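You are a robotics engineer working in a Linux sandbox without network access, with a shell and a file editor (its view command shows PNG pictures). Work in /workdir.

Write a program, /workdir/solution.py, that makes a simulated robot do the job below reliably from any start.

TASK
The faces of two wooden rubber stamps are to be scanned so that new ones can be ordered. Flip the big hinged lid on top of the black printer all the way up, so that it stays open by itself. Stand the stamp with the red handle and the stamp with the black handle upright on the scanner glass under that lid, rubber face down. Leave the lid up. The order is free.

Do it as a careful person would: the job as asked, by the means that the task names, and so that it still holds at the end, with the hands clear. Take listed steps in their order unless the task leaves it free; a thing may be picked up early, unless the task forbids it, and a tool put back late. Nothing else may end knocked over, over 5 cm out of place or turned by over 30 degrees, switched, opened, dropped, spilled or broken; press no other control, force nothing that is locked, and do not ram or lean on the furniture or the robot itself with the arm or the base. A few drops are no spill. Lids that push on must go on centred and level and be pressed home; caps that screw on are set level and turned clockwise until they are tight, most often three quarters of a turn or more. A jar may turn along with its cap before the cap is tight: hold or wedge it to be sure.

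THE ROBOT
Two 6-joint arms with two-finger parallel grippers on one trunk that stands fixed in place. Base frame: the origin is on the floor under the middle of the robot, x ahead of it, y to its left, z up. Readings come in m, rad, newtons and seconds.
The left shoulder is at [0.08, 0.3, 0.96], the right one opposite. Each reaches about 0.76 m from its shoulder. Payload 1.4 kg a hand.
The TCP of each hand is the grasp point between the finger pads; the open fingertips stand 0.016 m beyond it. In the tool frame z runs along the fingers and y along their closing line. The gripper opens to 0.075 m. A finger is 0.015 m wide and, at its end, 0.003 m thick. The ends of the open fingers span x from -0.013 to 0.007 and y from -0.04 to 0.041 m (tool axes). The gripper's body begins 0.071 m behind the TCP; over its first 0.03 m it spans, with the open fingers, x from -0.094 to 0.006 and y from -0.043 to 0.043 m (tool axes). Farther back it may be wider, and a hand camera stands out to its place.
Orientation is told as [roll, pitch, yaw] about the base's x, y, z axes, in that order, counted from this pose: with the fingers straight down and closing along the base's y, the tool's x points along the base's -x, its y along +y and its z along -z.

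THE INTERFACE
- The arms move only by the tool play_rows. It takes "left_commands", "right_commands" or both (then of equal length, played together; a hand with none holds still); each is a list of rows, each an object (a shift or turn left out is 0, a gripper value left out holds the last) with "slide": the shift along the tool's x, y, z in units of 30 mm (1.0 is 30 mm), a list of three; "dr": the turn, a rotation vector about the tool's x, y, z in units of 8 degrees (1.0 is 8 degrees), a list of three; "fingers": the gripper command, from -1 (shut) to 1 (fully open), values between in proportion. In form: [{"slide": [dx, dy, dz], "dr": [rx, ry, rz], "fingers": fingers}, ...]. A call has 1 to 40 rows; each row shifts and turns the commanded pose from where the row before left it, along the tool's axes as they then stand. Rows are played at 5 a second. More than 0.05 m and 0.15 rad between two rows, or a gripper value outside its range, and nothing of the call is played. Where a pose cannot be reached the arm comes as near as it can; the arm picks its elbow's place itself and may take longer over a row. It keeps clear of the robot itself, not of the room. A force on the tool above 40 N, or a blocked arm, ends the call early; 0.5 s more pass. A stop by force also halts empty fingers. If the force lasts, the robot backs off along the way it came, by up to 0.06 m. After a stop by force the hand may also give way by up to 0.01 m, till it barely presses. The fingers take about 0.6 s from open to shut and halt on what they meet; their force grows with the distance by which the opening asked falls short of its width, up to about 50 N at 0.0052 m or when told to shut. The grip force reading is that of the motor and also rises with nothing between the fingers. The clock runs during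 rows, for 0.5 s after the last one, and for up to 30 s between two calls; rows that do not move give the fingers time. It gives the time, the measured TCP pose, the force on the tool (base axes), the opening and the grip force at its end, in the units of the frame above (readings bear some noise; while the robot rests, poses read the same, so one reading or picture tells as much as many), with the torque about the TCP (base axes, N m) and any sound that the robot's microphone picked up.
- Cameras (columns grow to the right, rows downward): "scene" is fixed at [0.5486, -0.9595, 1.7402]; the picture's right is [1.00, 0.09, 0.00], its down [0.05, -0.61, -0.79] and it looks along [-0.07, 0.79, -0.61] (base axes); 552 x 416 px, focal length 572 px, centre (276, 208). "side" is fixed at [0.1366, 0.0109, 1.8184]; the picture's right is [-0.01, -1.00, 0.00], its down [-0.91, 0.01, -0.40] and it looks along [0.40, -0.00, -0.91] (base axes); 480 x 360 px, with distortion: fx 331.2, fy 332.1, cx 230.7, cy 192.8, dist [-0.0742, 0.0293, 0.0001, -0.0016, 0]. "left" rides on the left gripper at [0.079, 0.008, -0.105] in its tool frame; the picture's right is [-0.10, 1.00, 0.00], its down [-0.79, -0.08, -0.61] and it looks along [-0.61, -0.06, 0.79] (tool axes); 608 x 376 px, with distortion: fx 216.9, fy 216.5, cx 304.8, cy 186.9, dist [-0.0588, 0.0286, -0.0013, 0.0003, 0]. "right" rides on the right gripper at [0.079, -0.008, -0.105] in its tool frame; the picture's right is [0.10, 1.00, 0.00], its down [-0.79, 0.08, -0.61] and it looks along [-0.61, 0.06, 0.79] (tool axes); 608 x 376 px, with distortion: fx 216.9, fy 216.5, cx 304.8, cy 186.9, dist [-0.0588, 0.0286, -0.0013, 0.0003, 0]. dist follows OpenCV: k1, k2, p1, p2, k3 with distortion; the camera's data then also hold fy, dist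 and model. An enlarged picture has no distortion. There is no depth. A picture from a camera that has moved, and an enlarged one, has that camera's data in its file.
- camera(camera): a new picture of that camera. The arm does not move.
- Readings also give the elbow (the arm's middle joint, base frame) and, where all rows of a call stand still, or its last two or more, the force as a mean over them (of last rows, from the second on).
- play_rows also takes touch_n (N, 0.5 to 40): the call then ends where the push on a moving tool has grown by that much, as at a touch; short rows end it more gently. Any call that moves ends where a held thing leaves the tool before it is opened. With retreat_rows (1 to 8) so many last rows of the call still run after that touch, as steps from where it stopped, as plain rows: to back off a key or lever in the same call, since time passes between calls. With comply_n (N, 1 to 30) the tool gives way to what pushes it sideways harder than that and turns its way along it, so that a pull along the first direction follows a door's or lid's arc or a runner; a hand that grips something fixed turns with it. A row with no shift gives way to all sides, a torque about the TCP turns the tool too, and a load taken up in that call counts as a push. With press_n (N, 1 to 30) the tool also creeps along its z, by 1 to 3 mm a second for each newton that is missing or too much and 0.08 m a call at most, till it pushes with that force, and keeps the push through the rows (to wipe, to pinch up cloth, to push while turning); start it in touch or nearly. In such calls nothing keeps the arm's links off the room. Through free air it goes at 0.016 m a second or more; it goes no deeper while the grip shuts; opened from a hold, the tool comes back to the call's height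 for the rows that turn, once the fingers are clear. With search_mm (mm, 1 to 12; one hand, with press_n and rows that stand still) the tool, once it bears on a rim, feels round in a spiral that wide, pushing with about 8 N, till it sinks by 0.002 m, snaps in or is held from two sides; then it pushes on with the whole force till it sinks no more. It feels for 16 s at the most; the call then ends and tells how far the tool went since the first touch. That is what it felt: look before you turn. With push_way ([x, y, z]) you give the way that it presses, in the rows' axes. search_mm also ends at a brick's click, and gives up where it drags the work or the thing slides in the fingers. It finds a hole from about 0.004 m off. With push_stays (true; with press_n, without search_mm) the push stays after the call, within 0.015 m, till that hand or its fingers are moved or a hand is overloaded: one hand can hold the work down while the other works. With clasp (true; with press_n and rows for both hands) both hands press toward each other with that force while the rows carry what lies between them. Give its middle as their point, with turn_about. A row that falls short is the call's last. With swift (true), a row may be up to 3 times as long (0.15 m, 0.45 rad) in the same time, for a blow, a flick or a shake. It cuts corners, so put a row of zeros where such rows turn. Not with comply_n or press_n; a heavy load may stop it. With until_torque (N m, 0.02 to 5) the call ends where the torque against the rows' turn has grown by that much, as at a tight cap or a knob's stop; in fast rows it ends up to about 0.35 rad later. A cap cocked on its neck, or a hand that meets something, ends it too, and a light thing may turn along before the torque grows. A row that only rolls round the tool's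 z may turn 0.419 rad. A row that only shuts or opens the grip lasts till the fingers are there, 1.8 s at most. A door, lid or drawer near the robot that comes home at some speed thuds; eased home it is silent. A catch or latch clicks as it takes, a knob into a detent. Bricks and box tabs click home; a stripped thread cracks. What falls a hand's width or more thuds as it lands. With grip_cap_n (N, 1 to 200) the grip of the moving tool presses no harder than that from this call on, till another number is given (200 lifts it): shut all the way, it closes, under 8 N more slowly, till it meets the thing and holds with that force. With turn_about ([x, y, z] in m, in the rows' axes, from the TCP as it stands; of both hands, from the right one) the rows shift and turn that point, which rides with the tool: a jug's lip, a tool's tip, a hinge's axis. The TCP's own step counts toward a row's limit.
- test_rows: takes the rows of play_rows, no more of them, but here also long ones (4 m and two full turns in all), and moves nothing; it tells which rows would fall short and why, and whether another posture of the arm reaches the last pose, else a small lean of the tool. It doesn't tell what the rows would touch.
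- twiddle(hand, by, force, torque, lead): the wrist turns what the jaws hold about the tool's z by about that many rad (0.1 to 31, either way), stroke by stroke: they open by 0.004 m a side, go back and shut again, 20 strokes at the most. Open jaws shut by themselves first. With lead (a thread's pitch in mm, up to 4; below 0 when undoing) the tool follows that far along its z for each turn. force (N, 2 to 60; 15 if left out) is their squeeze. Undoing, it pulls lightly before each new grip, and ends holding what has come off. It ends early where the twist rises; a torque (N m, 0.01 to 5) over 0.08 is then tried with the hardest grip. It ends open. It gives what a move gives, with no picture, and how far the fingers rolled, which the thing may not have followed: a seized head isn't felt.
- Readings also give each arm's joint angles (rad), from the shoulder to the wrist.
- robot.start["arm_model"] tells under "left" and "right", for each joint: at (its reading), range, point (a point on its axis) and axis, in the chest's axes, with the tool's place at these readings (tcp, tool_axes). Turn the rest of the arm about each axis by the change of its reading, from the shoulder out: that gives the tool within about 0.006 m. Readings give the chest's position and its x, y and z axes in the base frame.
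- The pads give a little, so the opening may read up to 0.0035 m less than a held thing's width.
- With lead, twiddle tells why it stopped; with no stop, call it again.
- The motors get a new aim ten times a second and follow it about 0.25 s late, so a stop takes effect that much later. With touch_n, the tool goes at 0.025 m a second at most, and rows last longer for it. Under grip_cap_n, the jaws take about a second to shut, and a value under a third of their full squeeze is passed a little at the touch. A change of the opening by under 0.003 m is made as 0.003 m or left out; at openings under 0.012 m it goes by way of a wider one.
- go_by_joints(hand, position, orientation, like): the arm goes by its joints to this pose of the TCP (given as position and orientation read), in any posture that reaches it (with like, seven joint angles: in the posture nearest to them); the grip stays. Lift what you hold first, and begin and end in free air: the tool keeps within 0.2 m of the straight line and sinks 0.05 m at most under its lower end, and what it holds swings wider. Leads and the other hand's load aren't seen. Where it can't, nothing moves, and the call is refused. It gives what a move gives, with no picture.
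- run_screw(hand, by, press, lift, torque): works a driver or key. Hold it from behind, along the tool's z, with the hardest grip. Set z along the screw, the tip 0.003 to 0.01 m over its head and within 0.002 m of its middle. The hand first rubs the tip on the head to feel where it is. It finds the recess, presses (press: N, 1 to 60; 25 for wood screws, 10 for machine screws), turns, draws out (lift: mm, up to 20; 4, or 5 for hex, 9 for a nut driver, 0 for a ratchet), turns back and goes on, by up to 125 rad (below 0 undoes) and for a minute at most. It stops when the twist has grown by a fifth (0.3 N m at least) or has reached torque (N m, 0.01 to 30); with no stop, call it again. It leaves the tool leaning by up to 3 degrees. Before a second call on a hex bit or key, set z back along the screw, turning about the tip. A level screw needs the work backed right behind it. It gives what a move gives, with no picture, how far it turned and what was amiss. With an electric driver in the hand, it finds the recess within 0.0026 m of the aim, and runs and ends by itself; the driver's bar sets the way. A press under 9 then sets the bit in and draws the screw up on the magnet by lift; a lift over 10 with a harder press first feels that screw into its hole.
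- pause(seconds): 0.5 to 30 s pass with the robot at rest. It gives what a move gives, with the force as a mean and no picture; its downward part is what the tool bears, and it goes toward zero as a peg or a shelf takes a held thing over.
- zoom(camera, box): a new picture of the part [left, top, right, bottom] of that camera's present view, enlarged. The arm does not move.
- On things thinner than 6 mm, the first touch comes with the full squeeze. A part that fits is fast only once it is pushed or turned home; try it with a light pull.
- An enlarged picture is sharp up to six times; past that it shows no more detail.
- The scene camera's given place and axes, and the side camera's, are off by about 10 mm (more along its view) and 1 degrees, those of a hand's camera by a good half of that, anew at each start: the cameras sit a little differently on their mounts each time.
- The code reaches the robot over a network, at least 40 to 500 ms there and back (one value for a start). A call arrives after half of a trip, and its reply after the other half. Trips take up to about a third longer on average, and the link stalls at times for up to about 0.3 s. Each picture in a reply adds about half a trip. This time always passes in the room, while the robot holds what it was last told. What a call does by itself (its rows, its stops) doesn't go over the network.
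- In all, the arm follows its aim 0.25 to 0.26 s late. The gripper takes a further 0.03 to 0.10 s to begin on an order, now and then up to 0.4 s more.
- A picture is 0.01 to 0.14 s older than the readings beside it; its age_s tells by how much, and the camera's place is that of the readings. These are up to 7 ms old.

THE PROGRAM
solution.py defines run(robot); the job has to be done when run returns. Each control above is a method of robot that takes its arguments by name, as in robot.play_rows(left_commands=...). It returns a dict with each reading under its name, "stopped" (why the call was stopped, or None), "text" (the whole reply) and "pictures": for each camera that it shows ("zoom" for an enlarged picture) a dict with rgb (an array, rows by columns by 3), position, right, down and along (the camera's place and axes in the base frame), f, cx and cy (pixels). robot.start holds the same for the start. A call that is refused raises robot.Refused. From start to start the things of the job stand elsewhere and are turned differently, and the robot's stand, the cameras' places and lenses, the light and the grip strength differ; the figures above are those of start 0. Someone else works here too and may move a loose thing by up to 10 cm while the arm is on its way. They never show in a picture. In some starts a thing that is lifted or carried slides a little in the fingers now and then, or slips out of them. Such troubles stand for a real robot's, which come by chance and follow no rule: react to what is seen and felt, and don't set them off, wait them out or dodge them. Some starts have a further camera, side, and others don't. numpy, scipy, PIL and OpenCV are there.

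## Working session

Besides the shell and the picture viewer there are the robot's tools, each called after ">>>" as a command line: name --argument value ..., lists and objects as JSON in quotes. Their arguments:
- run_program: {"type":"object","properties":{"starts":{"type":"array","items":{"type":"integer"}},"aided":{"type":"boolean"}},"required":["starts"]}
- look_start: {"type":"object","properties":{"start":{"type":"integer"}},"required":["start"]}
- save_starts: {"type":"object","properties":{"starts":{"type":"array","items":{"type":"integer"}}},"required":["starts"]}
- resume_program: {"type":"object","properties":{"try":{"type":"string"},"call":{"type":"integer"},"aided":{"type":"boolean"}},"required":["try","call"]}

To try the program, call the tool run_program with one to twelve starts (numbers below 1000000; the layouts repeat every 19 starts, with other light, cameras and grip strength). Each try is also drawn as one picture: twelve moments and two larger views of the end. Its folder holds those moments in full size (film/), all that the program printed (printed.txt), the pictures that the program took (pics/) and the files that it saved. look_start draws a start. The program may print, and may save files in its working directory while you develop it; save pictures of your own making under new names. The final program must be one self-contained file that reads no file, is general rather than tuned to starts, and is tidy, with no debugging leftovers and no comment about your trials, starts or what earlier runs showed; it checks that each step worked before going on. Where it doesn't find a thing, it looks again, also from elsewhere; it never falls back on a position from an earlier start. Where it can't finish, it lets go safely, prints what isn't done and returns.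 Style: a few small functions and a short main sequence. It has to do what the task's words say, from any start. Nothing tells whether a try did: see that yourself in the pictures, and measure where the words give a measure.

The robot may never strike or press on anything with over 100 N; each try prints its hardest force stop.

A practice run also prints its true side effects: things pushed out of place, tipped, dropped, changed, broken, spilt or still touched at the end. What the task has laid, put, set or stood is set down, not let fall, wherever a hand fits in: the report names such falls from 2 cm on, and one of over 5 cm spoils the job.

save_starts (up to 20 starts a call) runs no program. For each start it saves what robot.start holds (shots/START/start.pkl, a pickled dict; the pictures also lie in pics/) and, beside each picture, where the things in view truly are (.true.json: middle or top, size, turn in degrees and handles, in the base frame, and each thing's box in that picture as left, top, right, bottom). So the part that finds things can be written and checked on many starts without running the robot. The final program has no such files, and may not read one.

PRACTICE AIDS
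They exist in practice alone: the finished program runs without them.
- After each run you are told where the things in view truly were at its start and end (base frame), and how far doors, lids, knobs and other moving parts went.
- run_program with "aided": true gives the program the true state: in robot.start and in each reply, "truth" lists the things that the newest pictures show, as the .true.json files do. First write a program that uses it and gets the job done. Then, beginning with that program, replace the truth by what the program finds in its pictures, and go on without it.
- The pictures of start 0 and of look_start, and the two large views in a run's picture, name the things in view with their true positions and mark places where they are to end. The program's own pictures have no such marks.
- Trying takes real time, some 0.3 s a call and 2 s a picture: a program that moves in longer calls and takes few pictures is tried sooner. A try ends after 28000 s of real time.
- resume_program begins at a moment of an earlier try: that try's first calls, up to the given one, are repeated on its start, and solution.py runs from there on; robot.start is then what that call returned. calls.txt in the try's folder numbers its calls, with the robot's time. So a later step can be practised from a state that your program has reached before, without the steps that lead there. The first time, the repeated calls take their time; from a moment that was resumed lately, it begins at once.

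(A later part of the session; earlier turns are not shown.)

```bash
cd /workdir && cat dev/main.py
```

```text
"""Flips the printer's scanner lid up and stands both rubber stamps on the glass.

The left hand's camera finds the lid's label, the glass and the stamps by colour and fits their
known shapes to the outlines. The right hand feels for the lid's edge and lifts it with one
fingertip. The left hand carries each stamp by its knob. Lengths are in m, angles in degrees.
"""
import itertools
from collections import namedtuple

import cv2
import numpy as np
from scipy.optimize import least_squares
from scipy.spatial.transform import Rotation

UP = np.array([0.0, 0.0, 1.0])
DESK, GLASS, LID = 0.72, 0.842, 0.864  # heights of the three surfaces

# The printer's frame has its origin in the middle of the shut lid's top front edge.
LABEL_AT, LABEL_HALF = np.array([0.031, 0.11, 0.0]), (0.025, 0.0175, 0.0)
GLASS_AT, GLASS_HALF = np.array([0.124, 0.0, GLASS - LID]), (0.105, 0.13, 0.0)
BODY_AT, BODY_HALF = np.array([0.142, -0.032, -0.07]), (0.144, 0.182, 0.074)
HINGE = 0.255

# A stamp's wooden block, and how far its knob's ridge and its rubber face lie from the block's middle.
BLOCK_HALF, TO_KNOB, TO_FACE = (0.0248, 0.012, 0.0066), 0.043, 0.0115

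# In the tool's frame: joint springs, the pads' middle, and balls (x, y, z, radius) around the low parts.
STIFFNESS = np.array([80.0, 80.0, 80.0, 10.0, 10.0, 10.0])
PADS, OPEN = np.array([-0.003, 0.0, 0.0]), 0.046
HAND = np.array([[0, 0.025, 0.016, 0.01], [0, -0.025, 0.016, 0.01], [0, 0.035, -0.05, 0.028],
                 [0, -0.035, -0.05, 0.028], [0.079, 0.008, -0.105, 0.05]])

Stamp = namedtuple("Stamp", "colour middle axes")


class Unfinished(Exception):
    """A step that could not be done."""


# ---------------------------------------------------------------- geometry

def spin(order, angles):
    return Rotation.from_euler(order, angles, degrees=True).as_matrix()


def aim(yaw, tilt, roll=0):
    """Tool axes with the fingers tilted from straight down toward the heading yaw."""
    return spin("ZY", [yaw, -tilt]) @ np.diag([-1.0, 1.0, -1.0]) @ spin("z", roll)


def heading(yaw):
    return spin("z", yaw)[:, 0]


def corners(half):
    return np.array(list(itertools.product((-1, 1), repeat=3))) * half


def box_distance(points, middle, half):
    return np.linalg.norm((np.abs(points - middle) - half).clip(0), axis=-1)


class Frame:
    """A level frame, given by its origin and its heading."""

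    def __init__(self, origin=(0, 0, 0), yaw=0.0):
        self.origin, self.yaw, self.axes = np.array(origin, float), yaw, spin("z", yaw)

    def world(self, points):
        return self.origin + np.asarray(points) @ self.axes.T

    def local(self, points):
        return (points - self.origin) @ self.axes


# ---------------------------------------------------------------- the arms

class Arm:
    """One arm. Its moves place the tool point `tip` and are told in the axes of `frame`."""

    def __init__(self, robot, hand):
        self.robot, self.hand, self.reading = robot, hand, robot.start
        model, chest = robot.start["arm_model"][hand], np.array(robot.start["chest position"])
        free = np.ptp(model["range"], axis=1) > 0
        self.zero, self.range = np.array(model["at"])[free], np.array(model["range"])[free]
        self.pivots = np.array(model["point"])[free] + chest
        self.shafts = np.array([a / np.linalg.norm(a) for a in np.array(model["axis"])[free]])
        self.rest = chest + model["tcp"], Rotation.from_matrix(np.transpose(model["tool_axes"])).as_matrix()
        self.frame, self.tip, self.lens_shift = Frame(), PADS, np.zeros(3)
        self.command = self.pose()
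        self.turn = self.command[1]

    def pose(self):
        place, angles = self.reading[self.hand + "_position"], self.reading[self.hand + "_orientation"]
        return np.array(place), spin("xyz", np.degrees(angles)) @ aim(0, 0)

    def at(self):
        place, axes = self.pose()
        return self.frame.local(place + axes @ self.tip)

    def width(self):
        return self.reading[self.hand + "_gripper_width"]

    def bearing(self, point):
        x, y, _ = point - self.pivots[0]
        return np.degrees(np.arctan2(y, x))

    def forward(self, joints):
        """The tip's place, the tool's axes, and how both change with each joint."""
        turn, shift, pivots, shafts = np.eye(3), np.zeros(3), [], []
        for pivot, shaft, angle in zip(self.pivots, self.shafts, joints - self.zero):
            pivots.append(turn @ pivot + shift)
            shafts.append(turn @ shaft)
            turn = turn @ cv2.Rodrigues(shaft * angle)[0]
            shift = pivots[-1] - turn @ pivot
        axes = turn @ self.rest[1]
        place = turn @ self.rest[0] + shift + axes @ self.tip
        return place, axes, np.hstack([np.cross(shafts, place - pivots), 0.2 * np.array(shafts)]).T

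    def solve(self, point, axes):
        """Joint angles that bring the tip nearest to a pose, and by how much they miss it."""
        joints = self.zero
        for _ in range(100):
            place, turn, rates = self.forward(joints)
            miss = np.r_[point - place, 0.2 * Rotation.from_matrix(axes @ turn.T).as_rotvec()]
            if np.linalg.norm(miss) < 1e-4:
                break
            change = rates.T @ np.linalg.solve(rates @ rates.T + 1e-4 * np.eye(6), miss)
            joints = np.clip(joints + change * min(1, 0.4 / np.abs(change).max()), *(self.range + [0.005, -0.005]).T)
        return joints, np.linalg.norm(miss)

    def reaches(self, point, axes):
        return self.solve(point, axes)[1] < 0.001

    def move(self, point, turn=None, push=(0, 0, 0), step=0.03, opening=None, **options):
        """Goes straight to a pose, with the soft joints wound up so that the tip pushes with `push` N there."""
        self.turn = self.turn if turn is None else self.frame.axes @ turn
        joints, _ = self.solve(self.frame.world(point), self.turn)
        joints = joints + self.frame.axes @ push @ self.forward(joints)[2][:3] / STIFFNESS
        place, axes, _ = self.forward(np.clip(joints, *(self.range + [0.005, -0.005]).T))
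        start, held = self.command
        self.command = place - axes @ self.tip, axes
        shift, twist = self.command[0] - start, Rotation.from_matrix(held.T @ axes).as_rotvec()
        count = int(np.clip(np.ceil(max(np.linalg.norm(shift) / step, np.linalg.norm(twist) / 0.12)), 1, 40))
        rows = [{"slide": (shift @ held @ cv2.Rodrigues(twist * k / count)[0] / count / 0.03).tolist(),
                 "dr": (np.degrees(twist) / count / 8).tolist()} for k in range(count)]
        return self.play(rows, opening, **options)

    def play(self, rows, opening=None, **options):
        """Plays rows, and tells whether they ran to their end."""
        if opening is not None:
            rows[0]["fingers"] = 2 * opening / 0.075 - 1
        self.reading = self.robot.play_rows(**{self.hand + "_commands": rows}, **options)
        if self.reading["stopped"]:
            self.command = self.pose()
        return not self.reading["stopped"]

    def grip(self, opening, **options):
        self.play([{}, {}], opening, **options)

    def look(self, box=None):
        if box is None:
            picture = self.robot.camera(camera=self.hand)["pictures"][self.hand]
        else:
            picture = self.robot.zoom(camera=self.hand, box=box)["pictures"]["zoom"]
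        return View(picture, self.lens_shift)


# ---------------------------------------------------------------- seeing

class View:
    """A picture with its camera's place, and its colours freed of their cast."""

    def __init__(self, picture, lens_shift):
        self.axes = np.array([picture["right"], picture["down"], picture["along"]])
        self.place = picture["position"] + lens_shift @ self.axes
        self.focal, self.bend = picture["f"], np.array(picture.get("dist", np.zeros(5)), float)
        self.lens = np.array([[self.focal, 0, picture["cx"]], [0, picture.get("fy", self.focal), picture["cy"]], [0, 0, 1]])
        rgb = cv2.GaussianBlur(picture["rgb"].astype(np.float32), (0, 0), 0.8) + 4
        usable = rgb[(rgb.max(2) > 30) & (rgb.max(2) < 245)]
        self.rgb = rgb / np.median(usable / usable[:, 1:2], axis=0)
        self.size = np.array(rgb.shape[1::-1])
        red, green, blue = self.rgb.transpose(2, 0, 1)
        warmth, hue = (red - blue) / (red + 5), (green - blue) / np.maximum(red - blue, 1)
        self.woodiness = ((warmth - 0.2) / 0.3).clip(0, 1) * (hue > 0.27) * (hue < 0.62) * (red > 30)
        self.wood, self.red = self.woodiness > 0.62, (warmth > 0.39) & (hue <= 0.27) & (red > 30)

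    def flat(self, pixels):
        return cv2.undistortPoints(np.array(pixels, float).reshape(-1, 1, 2), self.lens, self.bend)[:, 0]

    def ray(self, pixel):
        way = np.append(self.flat(pixel), 1) @ self.axes
        return way / np.linalg.norm(way)

    def on_level(self, pixel, height):
        way = self.ray(pixel)
        return self.place + way * (height - self.place[2]) / min(way[2], -0.02)

    def pixels(self, points):
        seen = (np.reshape(points, (-1, 3)) - self.place) @ self.axes.T
        return cv2.projectPoints(seen, np.zeros(3), np.zeros(3), self.lens, self.bend)[0][:, 0]

    def scale(self, point):
        """Pixels to the metre at a point."""
        return self.focal / max((point - self.place) @ self.axes[2], 0.02)

    def patch(self, point, radius):
        """Mask of the pixels that look at a ball."""
        mask = np.zeros(self.wood.shape, np.uint8)
        middle = self.pixels(point)[0].clip(-9999, 9999).astype(int)
        return cv2.circle(mask, middle.tolist(), int(radius * self.scale(point)) + 1, 1, -1) > 0

    def ring(self, outline, near, far):
        """Mask of a band round an outline."""
        outside = cv2.fillConvexPoly(np.ones(self.wood.shape, np.uint8), cv2.convexHull(outline), 0)
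        distance = cv2.distanceTransform(outside, cv2.DIST_L2, 3)
        return (distance > near) & (distance <= far)

    def box(self, point, radius):
        """A part of the picture, of the picture's own shape, that holds a ball."""
        half = self.size / self.size[1] * np.clip(radius * self.scale(point), self.size[1] / 12, self.size[1] / 2)
        middle = self.pixels(point)[0].clip(half, self.size - half)
        return np.r_[middle - half, middle + half].round().astype(int).tolist()

    def fit(self, outline, half, middle, poses):
        """Fits a box to the convex parts of an outline. Gives its middle, its axes and the misfit in m."""
        hull = cv2.convexHull(outline)
        rim = self.flat([p for p in outline[::1 + len(outline) // 160] if (p > 0).all() and (p < self.size - 1).all()
                         and cv2.pointPolygonTest(hull, p.tolist(), True) < 2])

        def placed(x, pose):
            return x[:3], Rotation.from_euler("zxy", x[3:]).as_matrix() @ pose

        def gaps(x, pose):
            place, axes = placed(x, pose)
            seen = (place + corners(half) @ axes.T - self.place) @ self.axes.T
            shape = seen[:, :2] / seen[:, 2:].clip(0.01)
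            shape = shape[cv2.convexHull(shape.astype(np.float32), returnPoints=False)[:, 0]]
            normals = (np.roll(shape, -1, 0) - shape)[:, ::-1] * [1, -1]
            normals /= np.linalg.norm(normals, axis=1, keepdims=True) + 1e-12
            outside = (rim @ normals.T - (shape * normals).sum(1)).max(1) * self.focal - 1
            return np.r_[outside / 1.5, x[4:] / 0.05]

        tries = [(least_squares(gaps, np.r_[middle, 0, 0, 0], args=(pose,), loss="soft_l1", max_nfev=40,
                                x_scale=[0.01] * 3 + [0.1] * 3), pose) for pose in poses]
        best, pose = min(tries, key=lambda t: t[0].cost)
        return *placed(best.x, pose), 1.5 * np.abs(best.fun).mean() / self.scale(best.x[:3])

    def match(self, half, middle, axes, reach):
        """Shifts a box to where its outline lies best on the wood's. Gives its middle and a score up to 1."""
        margin = int(reach * self.scale(middle))
        wood, best = np.pad(self.woodiness.astype(np.float32), margin), (-1, middle)
        for share in 1 + np.linspace(-1, 1, 11) * reach / np.linalg.norm(middle - self.place):
            place = self.place + share * (middle - self.place)
            hull = cv2.convexHull((16 * self.pixels(place + corners(half) @ axes.T)).astype(np.int32))
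            shape = cv2.dilate(cv2.fillConvexPoly(np.zeros(self.wood.shape, np.float32), hull, 1, shift=4), None)
            edge = shape - cv2.GaussianBlur(shape, (0, 0), 4)
            _, score, _, shift = cv2.minMaxLoc(cv2.matchTemplate(wood, edge / (edge.clip(0).sum() + 1), cv2.TM_CCORR))
            if score > best[0]:
                best = score, place + (np.array(shift) - margin) @ self.axes[:2] / self.scale(place)
        return best[::-1]


def outlines(mask, least):
    """Outlines of the mask's patches of at least that many pixels, the largest first."""
    mask = cv2.morphologyEx(mask.astype(np.uint8), cv2.MORPH_OPEN, np.ones((3, 3)))
    found = cv2.findContours(mask, cv2.RETR_EXTERNAL, cv2.CHAIN_APPROX_NONE)[0]
    return sorted((c[:, 0] for c in found if cv2.contourArea(c) >= least), key=cv2.contourArea, reverse=True)


def calibrate_camera(arm):
    """Measures how the camera sits on its mount, from the open fingertips seen against the wall."""
    for yaw in (10, 25, 0):
        arm.move([0.42, 0.33, 1.0], aim(yaw, 65), opening=0.075)
        view, (place, axes) = arm.look(), arm.pose()
        tips = place + np.array([[-0.001, -0.039, 0.016], [-0.001, 0.039, 0.016]]) @ axes.T
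        across = []
        for u, v in view.pixels(tips).astype(int):
            window = view.rgb[v - 30:v + 30, u - 30:u + 30, 1]
            rows, columns = np.nonzero(window < (np.median(window[0]) + window.min()) / 2)
            end = rows <= rows.min() + 2
            way = view.ray([u - 30 + columns[end].mean(), v - 30 + rows.min()])
            across.append(np.eye(3) - np.outer(way, way))
        shift = np.linalg.solve(sum(across), sum(a @ (tip - view.place) for a, tip in zip(across, tips)))
        if np.linalg.norm(shift) < 0.02 and np.linalg.norm(across[0] @ (tips[0] - view.place - shift)) < 0.002:
            arm.lens_shift = view.axes @ shift
            return


def find_label(view):
    """The outline of the bright label with the orange heading on the black lid, or None."""
    red, _, blue = view.rgb.transpose(2, 0, 1)
    orange = blue < 0.75 * red
    for level in (130, 100, 170, 75):
        for outline in outlines(red > level, 20):
            area = cv2.contourArea(outline) / view.scale(view.on_level(outline.mean(0), LID)) ** 2
            if 1.5e-4 < area < 4e-3:
                inside, around = view.ring(outline, -1, 0), view.ring(outline, 2, 4 + len(outline) / 40)
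                on_black = np.percentile(red[around], 80) < 0.5 * np.median(red[inside]) and orange[around].mean() < 0.1
                if on_black and 0.1 < orange[inside].mean() < 0.6:
                    return outline
    return None


def printer_frame(arm, middle, axes, part_at):
    """The printer's frame from the fitted pose of one of its level parts."""
    yaw = (np.degrees(np.arctan2(axes[1, 0], axes[0, 0])) + 90) % 180 - 90
    level = Rotation.align_vectors([UP], [axes[:, 2]])[0].as_matrix()
    origin = arm.at() + level @ (middle - arm.at()) - spin("z", yaw) @ part_at
    return Frame([origin[0], origin[1], LID], yaw)


def find_printer(arm):
    """Spots the label from afar and then measures it from close by."""
    for place, yaw, tilt in [((0.42, 0.22, 1.05), -30, 45), ((0.42, 0.08, 1.08), -25, 40), ((0.45, 0.3, 1.1), 0, 35),
                             ((0.42, 0.0, 1.1), -50, 45)]:
        arm.move(place, aim(yaw, tilt))
        view = arm.look()
        outline = find_label(view)
        if outline is None:
            continue
        label = view.on_level(outline.mean(0), LID)
        yaw = arm.bearing(label)
        arm.move(label - 0.03 * heading(yaw) + 0.1 * UP, aim(yaw, 35))
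        view = arm.look()
        outline = find_label(view)
        if outline is None:
            continue
        label = view.on_level(outline.mean(0), LID)
        view = arm.look(view.box(label, 0.045))
        outline = find_label(view)
        if outline is not None:
            middle, axes, misfit = view.fit(outline, LABEL_HALF, label, [spin("z", a) for a in (-30, 0, 30)])
            if misfit < 0.0006:
                return printer_frame(arm, middle, axes, LABEL_AT)
    raise Unfinished("the printer's lid was not found")


def measure_stamp(arm, view, place):
    """The stamp whose block lies in the direction of `place`, from an enlarged picture; or None."""
    view = arm.look(view.box(place + 0.012 * UP, 0.052))
    found = outlines(view.wood, 1e-4 * view.scale(place) ** 2)
    if not found:
        return None
    outline = min(found, key=lambda o: np.linalg.norm(o.mean(0) - view.pixels(place)))
    guess = view.place + view.ray(outline.mean(0)) * np.linalg.norm(place - view.place)
    middle, axes, misfit = view.fit(outline, BLOCK_HALF, guess, [spin("z", a) for a in (0, 45, 90, 135)])
    if misfit > 0.0005:
        return None
    red = view.red[view.patch(middle + 0.025 * axes[:, 2], 0.012)]
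    return Stamp("red" if red.sum() > 0.15 * red.size else "black", middle, axes)


def stamps_in_view(arm, place, within):
    """The stamps that are seen near a place and on its level, the nearest first."""
    view, stamps = arm.look(), []
    for outline in outlines(view.wood, 30):
        guess = view.on_level(outline.mean(0), place[2])
        area = cv2.contourArea(outline) / view.scale(guess) ** 2
        around = view.rgb[view.ring(outline, 3, 8)]
        if np.linalg.norm(guess - place) < within and 1e-4 < area < 5e-3 and np.mean(around[:, 2] > 0.65 * around[:, 0]) > 0.55:
            stamps.append(measure_stamp(arm, view, guess))
    stamps = [s for s in stamps if s and abs(s.middle[2] - place[2]) < 0.06]
    return sorted(stamps, key=lambda s: np.linalg.norm(s.middle - place))


def follow(arm, stamp):
    """Finds a stamp again close to where it is expected, whatever lies behind it; or None."""
    view = arm.look(arm.look().box(stamp.middle + 0.012 * UP, 0.052))
    middle, _ = view.match(BLOCK_HALF, stamp.middle, stamp.axes, 0.02)
    middle, score = view.match(BLOCK_HALF, middle, stamp.axes, 0.006)
    return stamp._replace(middle=middle) if score > 0.3 else None


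def survey_desk(arm, wanted):
    """The stamps on the desk by colour, looked for from one place after another."""
    stamps = {}
    for place, yaw, tilt in [((0.36, 0.26, 0.99), -10, 20), ((0.48, 0.25, 0.99), -15, 22), ((0.33, 0.15, 1.0), -30, 12),
                             ((0.42, 0.36, 1.0), 10, 15), ((0.42, 0.0, 1.02), -50, 15)]:
        arm.move(place, aim(yaw, tilt), opening=0)
        for stamp in stamps_in_view(arm, np.array([0.5, 0.18, DESK + TO_FACE]), 0.36):
            stamps[stamp.colour] = stamp._replace(middle=np.append(stamp.middle[:2], DESK + TO_FACE))
        if wanted <= set(stamps):
            break
    return stamps


def survey_glass(arm, printer, spots):
    """The stamps that stand on the glass, by colour."""
    place = np.mean(spots, axis=0) + TO_FACE * UP
    yaw = arm.bearing(place)
    arm.move(place - 0.11 * heading(yaw) + 0.18 * UP, aim(yaw, 33), opening=0)
    return {s.colour: s for s in stamps_in_view(arm, place, 0.2)}


def lid_stands(arm, printer):
    """Whether the upright lid is seen, dark before the wall."""
    upper = printer.world([HINGE - 0.02, 0.08, 0.18])
    arm.move([0.42, 0.28, 1.05], aim(arm.bearing(upper) + 18, 58), opening=0)
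    view = arm.look()
    return np.median(view.rgb[view.patch(upper, 0.02)]) < 0.5 * np.percentile(view.rgb, 70)


# ---------------------------------------------------------------- the lid

def touch_top(arm, y):
    """Height at which the fingertip comes to rest on the shut lid."""
    arm.move([0.035, y, 0.045], aim(-18, 65, -87))
    arm.move([0.035, y, -0.035], step=0.006)
    top = arm.at()[2]
    arm.move([0.035, y, top + 0.03], step=0.015)
    return top


def touch_edge(arm, y, top):
    """Creeps toward the lid's front edge. Gives where it is, or None if the lid stands open."""
    arm.move([-0.045, y, top + 0.025], aim(-18, 65, -87), step=0.015)
    arm.move([-0.035, y, top - 0.014], step=0.015)
    for x in np.arange(-0.024, 0.045, 0.004):
        arm.move([x, y, top - 0.014], step=0.003)
        if x - arm.at()[0] > 0.0052:
            return arm.at()[0]
    return None


def prise_lid(arm, y, top, edge):
    """Slides the fingertip into the slot under the lid and lifts ever harder, until the catch gives."""
    arm.move([edge + 0.005, y, top - 0.055], step=0.004)
    if arm.at()[2] < top - 0.033:
        return False
    arm.move(arm.at(), push=(8, 0, -2), step=0.004)
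    seat = arm.at()[2]
    for lift in np.arange(3, 32, 1.5):
        x, _, z = arm.at()
        if not arm.move([x, y, z], push=(max(6, 0.4 * lift), 0, lift), step=0.008) or arm.at()[2] > seat + 0.015:
            return True
    return False


def swing_lid(arm, y, hinge):
    """Pushes the lid round its hinge from below and eases it against its stop. Tells whether it got there."""
    def under(angle):
        return hinge + spin("y", angle) @ [-np.interp(angle, [50, 80], [0.21, 0.18]), y, -0.018]

    def opened():
        x, _, z = arm.at() - hinge
        return np.degrees(np.arctan2(z, -x) + np.arcsin(0.018 / np.hypot(x, z)))

    def tool(angle):
        last = np.array([12 + arm.bearing(arm.frame.world(under(80))) - arm.frame.yaw, 100, -90])
        share = np.clip((angle - 20) / 55, 0, 1)
        return aim(*((1 - share) * np.array([-18, 80, -87]) + share * last))

    arm.move(arm.at(), aim(-18, 80, -87), push=(4, 0, 2), step=0.012)
    arm.move(under(opened()), push=(2, 0, 1), step=0.012)
    force = 5
    for _ in range(25):
        angle = min(opened() + 12, 76)
        arm.move(under(angle), tool(angle), push=force * spin("y", angle)[:, 2], step=0.012)
        force = np.clip(force + 0.3 * (angle - opened()), 0, 25)
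        if opened() > 72:
            break
    for _ in range(4):
        before = arm.at()
        arm.move([min(before[0] + 0.045, hinge[0] - 0.005), y, under(80)[2]], step=0.0012, touch_n=12)
        if arm.at()[0] < before[0] + 0.003:
            break
    return opened() > 80


def open_lid(arm, printer):
    """Opens the lid with the lower fingertip of a hand that is turned on its side."""
    arm.move([0.42, -0.2, 0.97], aim(0, 50, -45), opening=0.06)
    arm.frame, arm.tip = printer, np.array([-0.003, 0.03, 0.016])
    y = np.interp(printer.origin[0], [0.49, 0.59], [-0.04, -0.085])
    top, hinge, done = touch_top(arm, y), None, False
    for aside in (0, -0.015, 0.015, -0.025, 0.025):
        edge = touch_edge(arm, y + aside, top)
        hinge = np.array([(edge or 0) + HINGE, 0, top]) if edge is not None or hinge is None else hinge
        if edge is None or prise_lid(arm, y + aside, top, edge):
            done = swing_lid(arm, y + aside, hinge)
        arm.move(arm.at() - [0.06, 0, 0], step=0.012)
        arm.move([-0.06, y, top + 0.12], aim(-18, 65, -87))
        if done:
            break
    arm.frame, arm.tip = Frame(), PADS
    arm.move([0.38, -0.32, 1.0], aim(0, 35))
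    if not done:
        raise Unfinished("the lid did not open")


# ---------------------------------------------------------------- the stamps

def plan_spots(arm, printer):
    """Two places side by side on the glass, the farther first, and the tilt of the hand that reaches them."""
    corner = GLASS_AT + np.array(GLASS_HALF) * [-1, 1, 0]
    side = 0.038 * heading(arm.bearing(printer.world(corner)) - printer.yaw + 90)
    for tilt in range(44, 72, 2):
        margin = np.interp(tilt, [44, 60], [0.06, 0.042])
        spots = printer.world(corner + (margin + np.abs(side)) * [1, -1, 0] + [-side, side])
        if all(arm.reaches(s + 0.01 * heading(arm.bearing(s)) + z * UP, aim(arm.bearing(s), tilt))
               for s in spots for z in (0.04, 0.1)):
            break
    return list(spots), tilt


def plan_grasp(arm, stamp, tilt, others, printer):
    """A score for the room that the hand has at a stamp, and the heading that gives it most."""
    knob, best = stamp.middle + TO_KNOB * UP, (-1, 0)
    for swing in (0, 12, -12, 24, -24, 36, -36, 48, -48, 60, -60):
        yaw = arm.bearing(knob) + swing
        balls = knob + HAND[:, :3] @ aim(yaw, tilt).T
        room = [box_distance(printer.local(balls), BODY_AT, BODY_HALF)]
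        room += [box_distance(balls, other.middle + 0.022 * UP, (0.022, 0.022, 0.034)) for other in others]
        miss = arm.solve(knob - 0.015 * heading(yaw), aim(yaw, tilt))[1]
        best = max(best, (min((room - HAND[:, 3]).min(), 0) - 1e-4 * abs(swing) - 2 * miss, yaw))
    return best


def close_in(arm, stamp, tilt, others, printer):
    """Brings the open fingers round a stamp's knob, looking again at every step. Gives the stamp, or None."""
    yaw = arm.bearing(stamp.middle)
    arm.move(stamp.middle + 0.15 * UP - 0.02 * heading(yaw), aim(yaw, 25), opening=OPEN)
    stamp = next(iter(stamps_in_view(arm, stamp.middle, 0.05)), None)
    if stamp is None:
        return None
    yaw = plan_grasp(arm, stamp, tilt, others, printer)[1]
    back = 0.03 * UP - 0.02 * heading(yaw)
    goal = stamp.middle + TO_KNOB * stamp.axes[:, 2] + back
    arm.move(goal + 2 * back, aim(yaw, tilt))
    arm.move(goal, step=0.015)
    for slack in (0, 1, 1, 1.3, 1.6, 2):
        stamp = follow(arm, stamp)
        if stamp is None:
            return None
        miss = stamp.middle + (TO_KNOB - 0.001) * stamp.axes[:, 2] - arm.at()
        if np.linalg.norm(miss @ arm.turn / [0.0035, 0.003, 0.006]) < slack:
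            return stamp
        goal = goal + miss
        arm.move(goal + back, step=0.015)
        arm.move(goal, step=0.01)
    return None


def set_down(arm, spot):
    """Lowers the held stamp until the surface bears it."""
    goal = spot + (TO_KNOB + TO_FACE + 0.018) * UP
    arm.move(goal, step=0.008)
    free = arm.at()[2] - goal[2]
    for _ in range(12):
        goal = goal - 0.005 * UP
        arm.move(goal, step=0.005)
        if arm.at()[2] - goal[2] > max(free, 0.004) + 0.007:
            break
    arm.move(goal + 0.004 * UP)


def carry(arm, stamp, spot, tilt):
    """Takes the stamp between the fingers to a spot on the glass and stands it there."""
    arm.grip(0, grip_cap_n=25)
    yaw, start, axes = arm.bearing(spot), arm.at(), arm.pose()[1]
    over = spot + (TO_KNOB + TO_FACE + 0.04) * UP
    rise = np.append((start - 0.02 * heading(arm.bearing(start)))[:2], over[2] + 0.01)
    for point, turn in [(start + 0.03 * UP, None), (rise, None), (over - 0.09 * heading(yaw) + 0.01 * UP, aim(yaw, tilt)), (over, None)]:
        if arm.width() < 0.006:
            return
        arm.move(point, turn, step=0.015)
        change = arm.pose()[1] @ axes.T
        follow(arm, stamp._replace(middle=arm.at() + change @ (stamp.middle - start), axes=change @ stamp.axes))
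    if arm.width() > 0.006:
        set_down(arm, spot)


def withdraw(arm):
    """Opens the fingers and takes the hand up and away."""
    back = heading(arm.bearing(arm.at()))
    arm.grip(OPEN)
    arm.move(arm.at() + 0.05 * UP - 0.025 * back, step=0.01)
    arm.move(np.append(arm.at()[:2], 1.0) - 0.03 * back)


def place_stamps(arm, printer):
    spots, tilt = plan_spots(arm, printer)
    placed = {}
    for _ in range(6):
        stamps = survey_desk(arm, {"red", "black"} - set(placed))
        if not stamps:
            break
        others = {c: [s for s in stamps.values() if s.colour != c] for c in stamps}
        colour = max(stamps, key=lambda c: plan_grasp(arm, stamps[c], tilt, others[c], printer))
        stamp = close_in(arm, stamps[colour], tilt, others[colour], printer)
        if stamp:
            carry(arm, stamp, spots[len(placed)], tilt)
        withdraw(arm)
        if stamp:
            placed = survey_glass(arm, printer, spots)
        if len(placed) == 2:
            return
    raise Unfinished("not on the glass: the stamp with the " + " and the ".join({"red", "black"} - set(placed)) + " handle")


def run(robot):
    left, right = Arm(robot, "left"), Arm(robot, "right")
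    try:
        calibrate_camera(left)
        printer = find_printer(left)
        left.move([0.36, 0.3, 1.0], aim(-10, 20))
        open_lid(right, printer)
        lid_stands(left, printer)
        place_stamps(left, printer)
    except Unfinished as reason:
        print("Not done:", reason)
    left.move([0.38, 0.3, 1.02], aim(0, 30))
```

```bash
cd /workdir && cat dev/wrap.py && cat dev/lg.sh && cat dev/off.py && ls runs | tail -20 && ls dev
```

```text
import sys as _sys, pickle as _pickle
np.set_printoptions(precision=4, suppress=True, linewidth=220)
_LOG = open("log.txt", "w")
def _say(*a): print(*a, file=_LOG, flush=True)
def _truth(r):
    out = []
    for t in r.get("truth", []) or []:
        if t["name"] == "scanner lid": out.append(f"lid {t['now']} piv {t['pivot'][:2]}")
        if "stamp" in t["name"]: out.append(f"{t['name'][:4]} {t['centre']} y{t['yaw']:.0f} t{t['tilt']}")
    return " | ".join(out)
_play = Arm.play
def _logged_play(self, rows, opening=None, **options):
    f = _sys._getframe(2); cmd = self.command
    ok = _play(self, rows, opening, **options)
    r = self.reading; p, R = self.pose()
    _say(f"{f.f_code.co_name[:10]}:{f.f_lineno} t{r['t']:.0f}", self.at(), "e", np.round(1000 * (p - cmd[0]), 1), np.round(np.degrees(Rotation.from_matrix(R @ cmd[1].T).as_rotvec())), "F", np.round(r[self.hand + "_ft_force"]), "w", self.width(), (r["stopped"] or "")[:90], _truth(r))
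    return ok
Arm.play = _logged_play
_fit = View.fit
def _logged_fit(self, outline, half, middle, poses):
    m, a, e = _fit(self, outline, half, middle, poses)
    _say("   fit", _sys._getframe(1).f_code.co_name, m, "up", np.round(a[:, 2], 2), "yaw", round(np.degrees(np.arctan2(a[1, 0], a[0, 0]))), "misfit", round(e * 1000, 2))
    return m, a, e
View.fit = _logged_fit
def _spy(name, show):
    g = globals(); f = g[name]
    def w(*a, **k):
        out = f(*a, **k); _say("==", name, show(out, *a)); return out
    g[name] = w
_spy("calibrate_camera", lambda o, a: np.round(1000 * a.lens_shift, 1))
_spy("printer_frame", lambda o, *a: (o.origin, round(o.yaw, 1)))
_spy("plan_spots", lambda o, *a: o)
_spy("survey_desk", lambda o, *a: {k: v.middle for k, v in o.items()})
_spy("survey_glass", lambda o, *a: {k: v.middle for k, v in o.items()})
_spy("follow", lambda o, a, s: o and (o.colour, "shift", np.round(1000 * (o.middle - s.middle), 1), "knob-pads in tool", np.round(1000 * (o.middle + TO_KNOB * o.axes[:, 2] - a.at()) @ a.turn, 1)))
_match = View.match
def _logged_match(self, half, middle, axes, reach):
    m, sc = _match(self, half, middle, axes, reach)
    if reach < 0.01: _say("   match", m, round(sc, 2))
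    return m, sc
View.match = _logged_match
for _n in ("touch_top", "touch_edge", "prise_lid", "swing_lid", "lid_stands"): _spy(_n, lambda o, *a: o)
_spy("close_in", lambda o, *a: bool(o))
#!/bin/bash
# lg.sh run [from-pattern]
sed -n "/${2:-plan_spots}/,\$p" runs/$1/log.txt | sed -E 's/lid [-0-9.]+ piv \[[^]]*\] \|//; s/ F \[[^]]*\]//; s/\] \[[-0-9. ]*\] w/] w/; s/measure_stamp //; s/knob-pads in tool/kp/; s/array//g; s/  +/ /g' | cut -c1-${W:-200}
import json, glob, pickle, sys, os
exec(open('dev/main.py').read())
np.set_printoptions(precision=4, suppress=True, linewidth=220)
def load(f):
    j=json.load(open(f.replace('.png','.json')))
    j=j.get('camera',j) if isinstance(j.get('camera'),dict) else j
    p={k:(np.array(v) if isinstance(v,list) else v) for k,v in j.items()}
    p['rgb']=cv2.imread(f)[...,::-1].copy(); return p
def overlay(p,shift=np.zeros(3)):
    v=View(p,shift); im=(255*(p['rgb']/255)**0.7).astype(np.uint8)
    for m,c in ((v.wood,(0,255,0)),(v.red,(255,0,255))):
        cv2.drawContours(im,[o[:,None] for o in outlines(m,30)],-1,c,1)
    return im
def sheet(ims,cols,w=400,out='/tmp/m.png'):
    ims=[cv2.resize(np.ascontiguousarray(i[::-1,::-1]),(w,w*376//608),interpolation=cv2.INTER_AREA) for i in ims]
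    while len(ims)%cols: ims.append(ims[0]*0)
    cv2.imwrite(out,np.vstack([np.hstack(ims[i:i+cols]) for i in range(0,len(ims),cols)])[...,::-1])
015_start8
016_start12
016_start17
016_start33
016_start5
017_start33
018_start17
018_start33
019_start12
019_start16
019_start2
019_start22
019_start36
020_start0
020_start2
021_start0
021_start1
021_start12
021_start3
021_start36
base.py
cap.py
cap2.py
collect.py
fitk.py
hook.py
kin.py
lg.sh
lid1.py
lid2.py
main.py
mont.py
off.py
pr.sh
reach.py
show19.py
tau.py
vis0.py
vis1.py
wrap.py
```

```bash
cd /workdir && W=230 dev/lg.sh 021_start0 ; ls runs/021_start0; cat runs/021_start0/printed.txt
```

```text
== plan_spots ([([ 0.6175, -0.0628, 0.842 ]), ([0.6503, 0.0057, 0.842 ])], 52)
survey_des:380 t90 [0.36 0.2629 0.9886] e [-0. 2.9 -1.3] w 0.0 paid [0.396, 0.277, 0.754] y-145 t0 | true [0.481, 0.225, 0.754] y-118 t0
 fit [0.4058 0.2604 0.7378] up [0.01 0.04 1. ] yaw 36 misfit 0.22
 fit [0.4894 0.2104 0.7421] up [-0.03 0.05 1. ] yaw 63 misfit 0.23
 fit [0.5173 0.5745 0.5476] up [0.43 0.47 0.77] yaw 133 misfit 2.24
== survey_desk {'black': ([0.4894, 0.2104, 0.7315]), 'red': ([0.4058, 0.2604, 0.7315])}
close_in:523 t94 [0.3886 0.2628 0.8838] e [2.7 0.1 2.3] w 0.0457 paid [0.396, 0.277, 0.754] y-145 t0 | true [0.481, 0.225, 0.754] y-118 t0
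 fit [0.4036 0.2687 0.7374] up [0. 0.09 1. ] yaw 35 misfit 0.21
close_in:530 t97 [0.3454 0.2791 0.8692] e [ 1.5 1. -1.1] w 0.0457 paid [0.396, 0.277, 0.754] y-145 t0 | true [0.481, 0.225, 0.754] y-118 t0
close_in:531 t99 [0.3825 0.2762 0.8084] e [-1.2 1.7 -1.9] w 0.0457 paid [0.396, 0.277, 0.754] y-145 t0 | true [0.481, 0.225, 0.754] y-118 t0
 match [0.4021 0.2734 0.7396] 0.51
== follow ('red', 'shift', ([-1.5, 4.7, 2.2]), 'kp', ([ 8.5, 2.9, 31.2]))
close_in:540 t101 [0.3826 0.2799 0.8091] e [-0.9 2.6 -4.3] w 0.0457 paid [0.396, 0.277, 0.754] y-145 t0 | true [0.481, 0.225, 0.754] y-118 t0
close_in:541 t102 [0.4027 0.2782 0.7826] e [-0.5 2.7 -0.7] w 0.0457 paid [0.396, 0.277, 0.754] y-145 t0 | true [0.481, 0.225, 0.754] y-118 t0
 match [0.4023 0.2749 0.7383] 0.51
== follow ('red', 'shift', ([ 0.2, 1.5, -1.3]), 'kp', ([1.4, 0.6, 0.5]))
== close_in True
carry:560 t106 [0.4036 0.2785 0.7828] e [ 0.4 3. -0.5] w 0.0225 paid [0.395, 0.278, 0.754] y-145 t2 | true [0.481, 0.225, 0.754] y-118 t0
carry:567 t108 [0.4017 0.281 0.8062] e [-2. 2.5 -6.5] w 0.0225 paid [0.392, 0.28, 0.778] y-144 t2 | true [0.481, 0.225, 0.754] y-118 t0
 match [0.396 0.278 0.7638] 0.44
== follow ('red', 'shift', ([-3.7, 0.6, 2. ]), 'kp', ([ 2.8, 0.5, -4.2]))
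carry:567 t112 [0.3828 0.2811 0.9387] e [-0.9 1.4 -7.7] w 0.0225 paid [0.372, 0.282, 0.909] y-144 t3 | true [0.481, 0.225, 0.754] y-118 t0
 match [0.3797 0.2777 0.8948] 0.74
== follow ('red', 'shift', ([-1.1, 0.2, 0.4]), 'kp', ([ 2.4, 0.4, -1.2]))
carry:567 t118 [ 0.5447 -0.0081 0.9452] e [ 2.7 5.6 -1.3] w 0.0225 paid [0.538, -0.001, 0.916] y-171 t2 | true [0.481, 0.225, 0.754] y-118 t0
 match [ 0.5409 -0.0087 0.9019] 0.71
== follow ('red', 'shift', ([-1.3, 2. , 1.2]), 'kp', ([ 2.5, 1.2, -2.5]))
carry:567 t122 [ 0.6207 -0.0577 0.9367] e [3.3 5.1 0.2] w 0.0225 paid [0.613, -0.052, 0.906] y-171 t2 | true [0.481, 0.225, 0.754] y-118 t0
 match [ 0.6177 -0.0592 0.8933] 0.69
== follow ('red', 'shift', ([-0.6, 1.1, 1. ]), 'kp', ([ 2. , 0.9, -1.5]))
set_down:548 t124 [ 0.6203 -0.0587 0.9145] e [ 2.8 4.1 -0. ] w 0.0225 paid [0.612, -0.052, 0.883] y-172 t3 | true [0.481, 0.225, 0.754] y-118 t0
set_down:552 t126 [ 0.6202 -0.0572 0.9075] e [ 2.7 5.6 -1.9] w 0.0225 paid [0.612, -0.052, 0.877] y-172 t3 | true [0.481, 0.225, 0.754] y-118 t0
set_down:552 t126 [ 0.6216 -0.0596 0.9076] e [4.2 3.2 3.1] w 0.0225 paid [0.614, -0.053, 0.877] y-172 t2 | true [0.481, 0.225, 0.754] y-118 t0
set_down:552 t128 [ 0.6238 -0.0603 0.9077] e [6.4 2.5 8.2] w 0.0225 paid [0.615, -0.054, 0.877] y-172 t3 | true [0.481, 0.225, 0.754] y-118 t0
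set_down:552 t129 [ 0.6267 -0.0621 0.909 ] e [ 9.3 0.7 14.5] w 0.0225 paid [0.617, -0.056, 0.879] y-172 t7 | true [0.481, 0.225, 0.754] y-118 t0
set_down:555 t130 [ 0.6266 -0.0621 0.9094] e [ 9.2 0.7 10.9] w 0.0225 paid [0.617, -0.056, 0.879] y-172 t7 | true [0.481, 0.225, 0.754] y-118 t0
withdraw:577 t131 [ 0.6232 -0.0606 0.9056] e [5.8 2.2 7.1] w 0.0455 paid [0.613, -0.054, 0.876] y-172 t0 | true [0.481, 0.225, 0.754] y-118 t0
withdraw:578 t133 [ 0.6073 -0.0463 0.9449] e [ 5.1 0.8 -10.7] w 0.0455 paid [0.613, -0.054, 0.876] y-172 t0 | true [0.481, 0.225, 0.754] y-118 t0
withdraw:579 t134 [ 0.5874 -0.0301 0.9928] e [ 5.5 0.1 -7.2] w 0.0455 paid [0.613, -0.054, 0.876] y-172 t0 | true [0.481, 0.225, 0.754] y-118 t0
survey_gla:392 t136 [0.5362 0.0287 1.0342] e [ 3.9 -0.9 5.5] w 0.0211 paid [0.613, -0.054, 0.876] y-172 t0 | true [0.481, 0.225, 0.754] y-118 t0
 fit [ 0.618 -0.0649 0.8673] up [0. 0.05 1. ] yaw 9 misfit 0.09
== survey_glass {'red': ([ 0.618 , -0.0649, 0.8673])}
survey_des:380 t140 [0.3635 0.2603 0.9864] e [ 3.5 0.3 -3.5] w 0.0 paid [0.613, -0.054, 0.876] y-172 t0 | true [0.481, 0.225, 0.754] y-118 t0
 fit [0.4897 0.2123 0.7419] up [-0.03 0.05 1. ] yaw 63 misfit 0.18
 fit [0.4565 0.5039 0.6676] up [0.6 0.54 0.59] yaw 1 misfit 1.84
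== survey_desk {'black': ([0.4897, 0.2123, 0.7315])}
close_in:523 t144 [0.469 0.2203 0.8811] e [-1.1 4. -0.4] w 0.0455 paid [0.613, -0.054, 0.876] y-172 t0 | true [0.481, 0.225, 0.754] y-118 t0
 fit [0.4886 0.2145 0.7369] up [-0. 0.05 1. ] yaw 63 misfit 0.17
close_in:530 t146 [0.4312 0.2294 0.8658] e [ 1.6 1.1 -4. ] w 0.0455 paid [0.613, -0.054, 0.876] y-172 t0 | true [0.481, 0.225, 0.754] y-118 t0
close_in:531 t148 [0.468 0.2229 0.8082] e [-0.9 2.4 -1.7] w 0.0455 paid [0.613, -0.054, 0.876] y-172 t0 | true [0.481, 0.225, 0.754] y-118 t0
 match [0.4876 0.2208 0.7392] 0.62
== follow ('black', 'shift', ([-1. , 6.3, 2.3]), 'kp', ([ 8.8, 3.8, 31.1]))
close_in:540 t150 [0.4688 0.2272 0.8086] e [ 0.1 2.8 -4.2] w 0.0455 paid [0.613, -0.054, 0.876] y-172 t0 | true [0.481, 0.225, 0.754] y-118 t0
close_in:541 t152 [0.4877 0.2236 0.7827] e [-0.6 3.1 -0.1] w 0.0455 paid [0.613, -0.054, 0.876] y-172 t0 | true [0.481, 0.225, 0.754] y-118 t0
 match [0.4865 0.2227 0.7384] 0.65
== follow ('black', 'shift', ([-1.1, 1.9, -0.7]), 'kp', ([ 2. , 0.9, -0.4]))
== close_in True
carry:560 t156 [0.4892 0.2233 0.7821] e [ 0.9 2.8 -0.7] w 0.0223 paid [0.613, -0.054, 0.876] y-172 t0 | true [0.481, 0.225, 0.754] y-118 t1
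carry:567 t157 [0.4874 0.2263 0.803 ] e [-1.9 3. -9. ] w 0.0223 paid [0.613, -0.054, 0.876] y-172 t0 | true [0.478, 0.227, 0.775] y-118 t1
 match [0.4827 0.2256 0.7604] 0.62
== follow ('black', 'shift', ([-1.2, -0. , 1. ]), 'kp', ([ 2.4, 0.7, -3.5]))
carry:567 t161 [0.4691 0.2296 0.9366] e [-0.5 2.8 -9.8] w 0.0223 paid [0.613, -0.054, 0.876] y-172 t0 | true [0.459, 0.231, 0.908] y-118 t1
 match [0.4643 0.2285 0.8945] 0.64
== follow ('black', 'shift', ([-1.2, -0.4, 1.5]), 'kp', ([ 1.9, 0.4, -3.9]))
carry:567 t166 [0.5721 0.0512 0.946 ] e [ 2.3 5.3 -0.5] w 0.0223 paid [0.613, -0.054, 0.876] y-172 t0 | true [0.565, 0.056, 0.917] y-132 t0
 match [0.5679 0.051 0.9035] 0.57
== follow ('black', 'shift', ([-1.3, 0. , 1.2]), 'kp', ([ 2.2, 0.4, -3.6]))
carry:567 t170 [0.6541 0.011 0.9382] e [3.7 5.2 1.7] w 0.0223 paid [0.613, -0.054, 0.876] y-172 t0 | true [0.646, 0.015, 0.909] y-132 t0
 match [0.649 0.0112 0.8973] 0.58
== follow ('black', 'shift', ([-2.3, 0.5, 2.7]), 'kp', ([ 1.7, 0.3, -5.5]))
set_down:548 t172 [0.6523 0.0114 0.9103] e [ 1.9 5.6 -4.1] w 0.0223 paid [0.613, -0.054, 0.876] y-172 t0 | true [0.644, 0.016, 0.881] y-132 t1
set_down:552 t173 [0.6529 0.0112 0.9078] e [ 2.5 5.4 -1.6] w 0.0223 paid [0.613, -0.054, 0.876] y-172 t0 | true [0.645, 0.015, 0.878] y-132 t1
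set_down:552 t174 [0.6539 0.0105 0.906 ] e [3.5 4.7 1.5] w 0.0223 paid [0.613, -0.054, 0.876] y-172 t0 | true [0.646, 0.015, 0.876] y-132 t1
set_down:552 t175 [0.6574 0.0088 0.9067] e [7.1 3. 7.2] w 0.0227 paid [0.613, -0.054, 0.876] y-172 t0 | true [0.648, 0.013, 0.877] y-132 t4
set_down:552 t176 [0.6597 0.0072 0.9073] e [ 9.4 1.4 12.8] w 0.0223 paid [0.613, -0.054, 0.876] y-172 t0 | true [0.65, 0.012, 0.878] y-132 t7
set_down:555 t177 [0.6596 0.0072 0.9071] e [9.3 1.4 8.6] w 0.0223 paid [0.613, -0.054, 0.876] y-172 t0 | true [0.649, 0.012, 0.878] y-132 t7
withdraw:577 t179 [0.6573 0.0082 0.9051] e [7. 2.4 6.6] w 0.0455 paid [0.613, -0.054, 0.876] y-172 t0 | true [0.645, 0.014, 0.876] y-132 t0
withdraw:578 t181 [0.6387 0.0207 0.9421] e [ 3.9 1.5 -12.9] w 0.0455 paid [0.613, -0.054, 0.876] y-172 t0 | true [0.645, 0.014, 0.876] y-132 t0
withdraw:579 t182 [0.6172 0.0356 0.9927] e [ 5.4 1.7 -7.3] w 0.0455 paid [0.613, -0.054, 0.876] y-172 t0 | true [0.645, 0.014, 0.876] y-132 t0
survey_gla:392 t184 [0.5388 0.0312 1.0346] e [6.5 1.6 5.9] w 0.0207 paid [0.613, -0.054, 0.876] y-172 t0 | true [0.645, 0.014, 0.876] y-132 t0
 fit [0.6464 0.0001 0.8674] up [0.03 0.03 1. ] yaw 48 misfit 0.13
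 fit [ 0.619 -0.068 0.8687] up [-0. 0.06 1. ] yaw 9 misfit 0.09
== survey_glass {'black': ([0.6464, 0.0001, 0.8674]), 'red': ([ 0.619 , -0.068 , 0.8687])}
run:613 t189 [0.3857 0.301 1.0194] e [ 5.7 1. -0.6] w 0.0 paid [0.613, -0.054, 0.876] y-172 t0 | true [0.645, 0.014, 0.876] y-132 t0
calls.txt
film
film.png
log.txt
pics
printed.txt
solution.py
```

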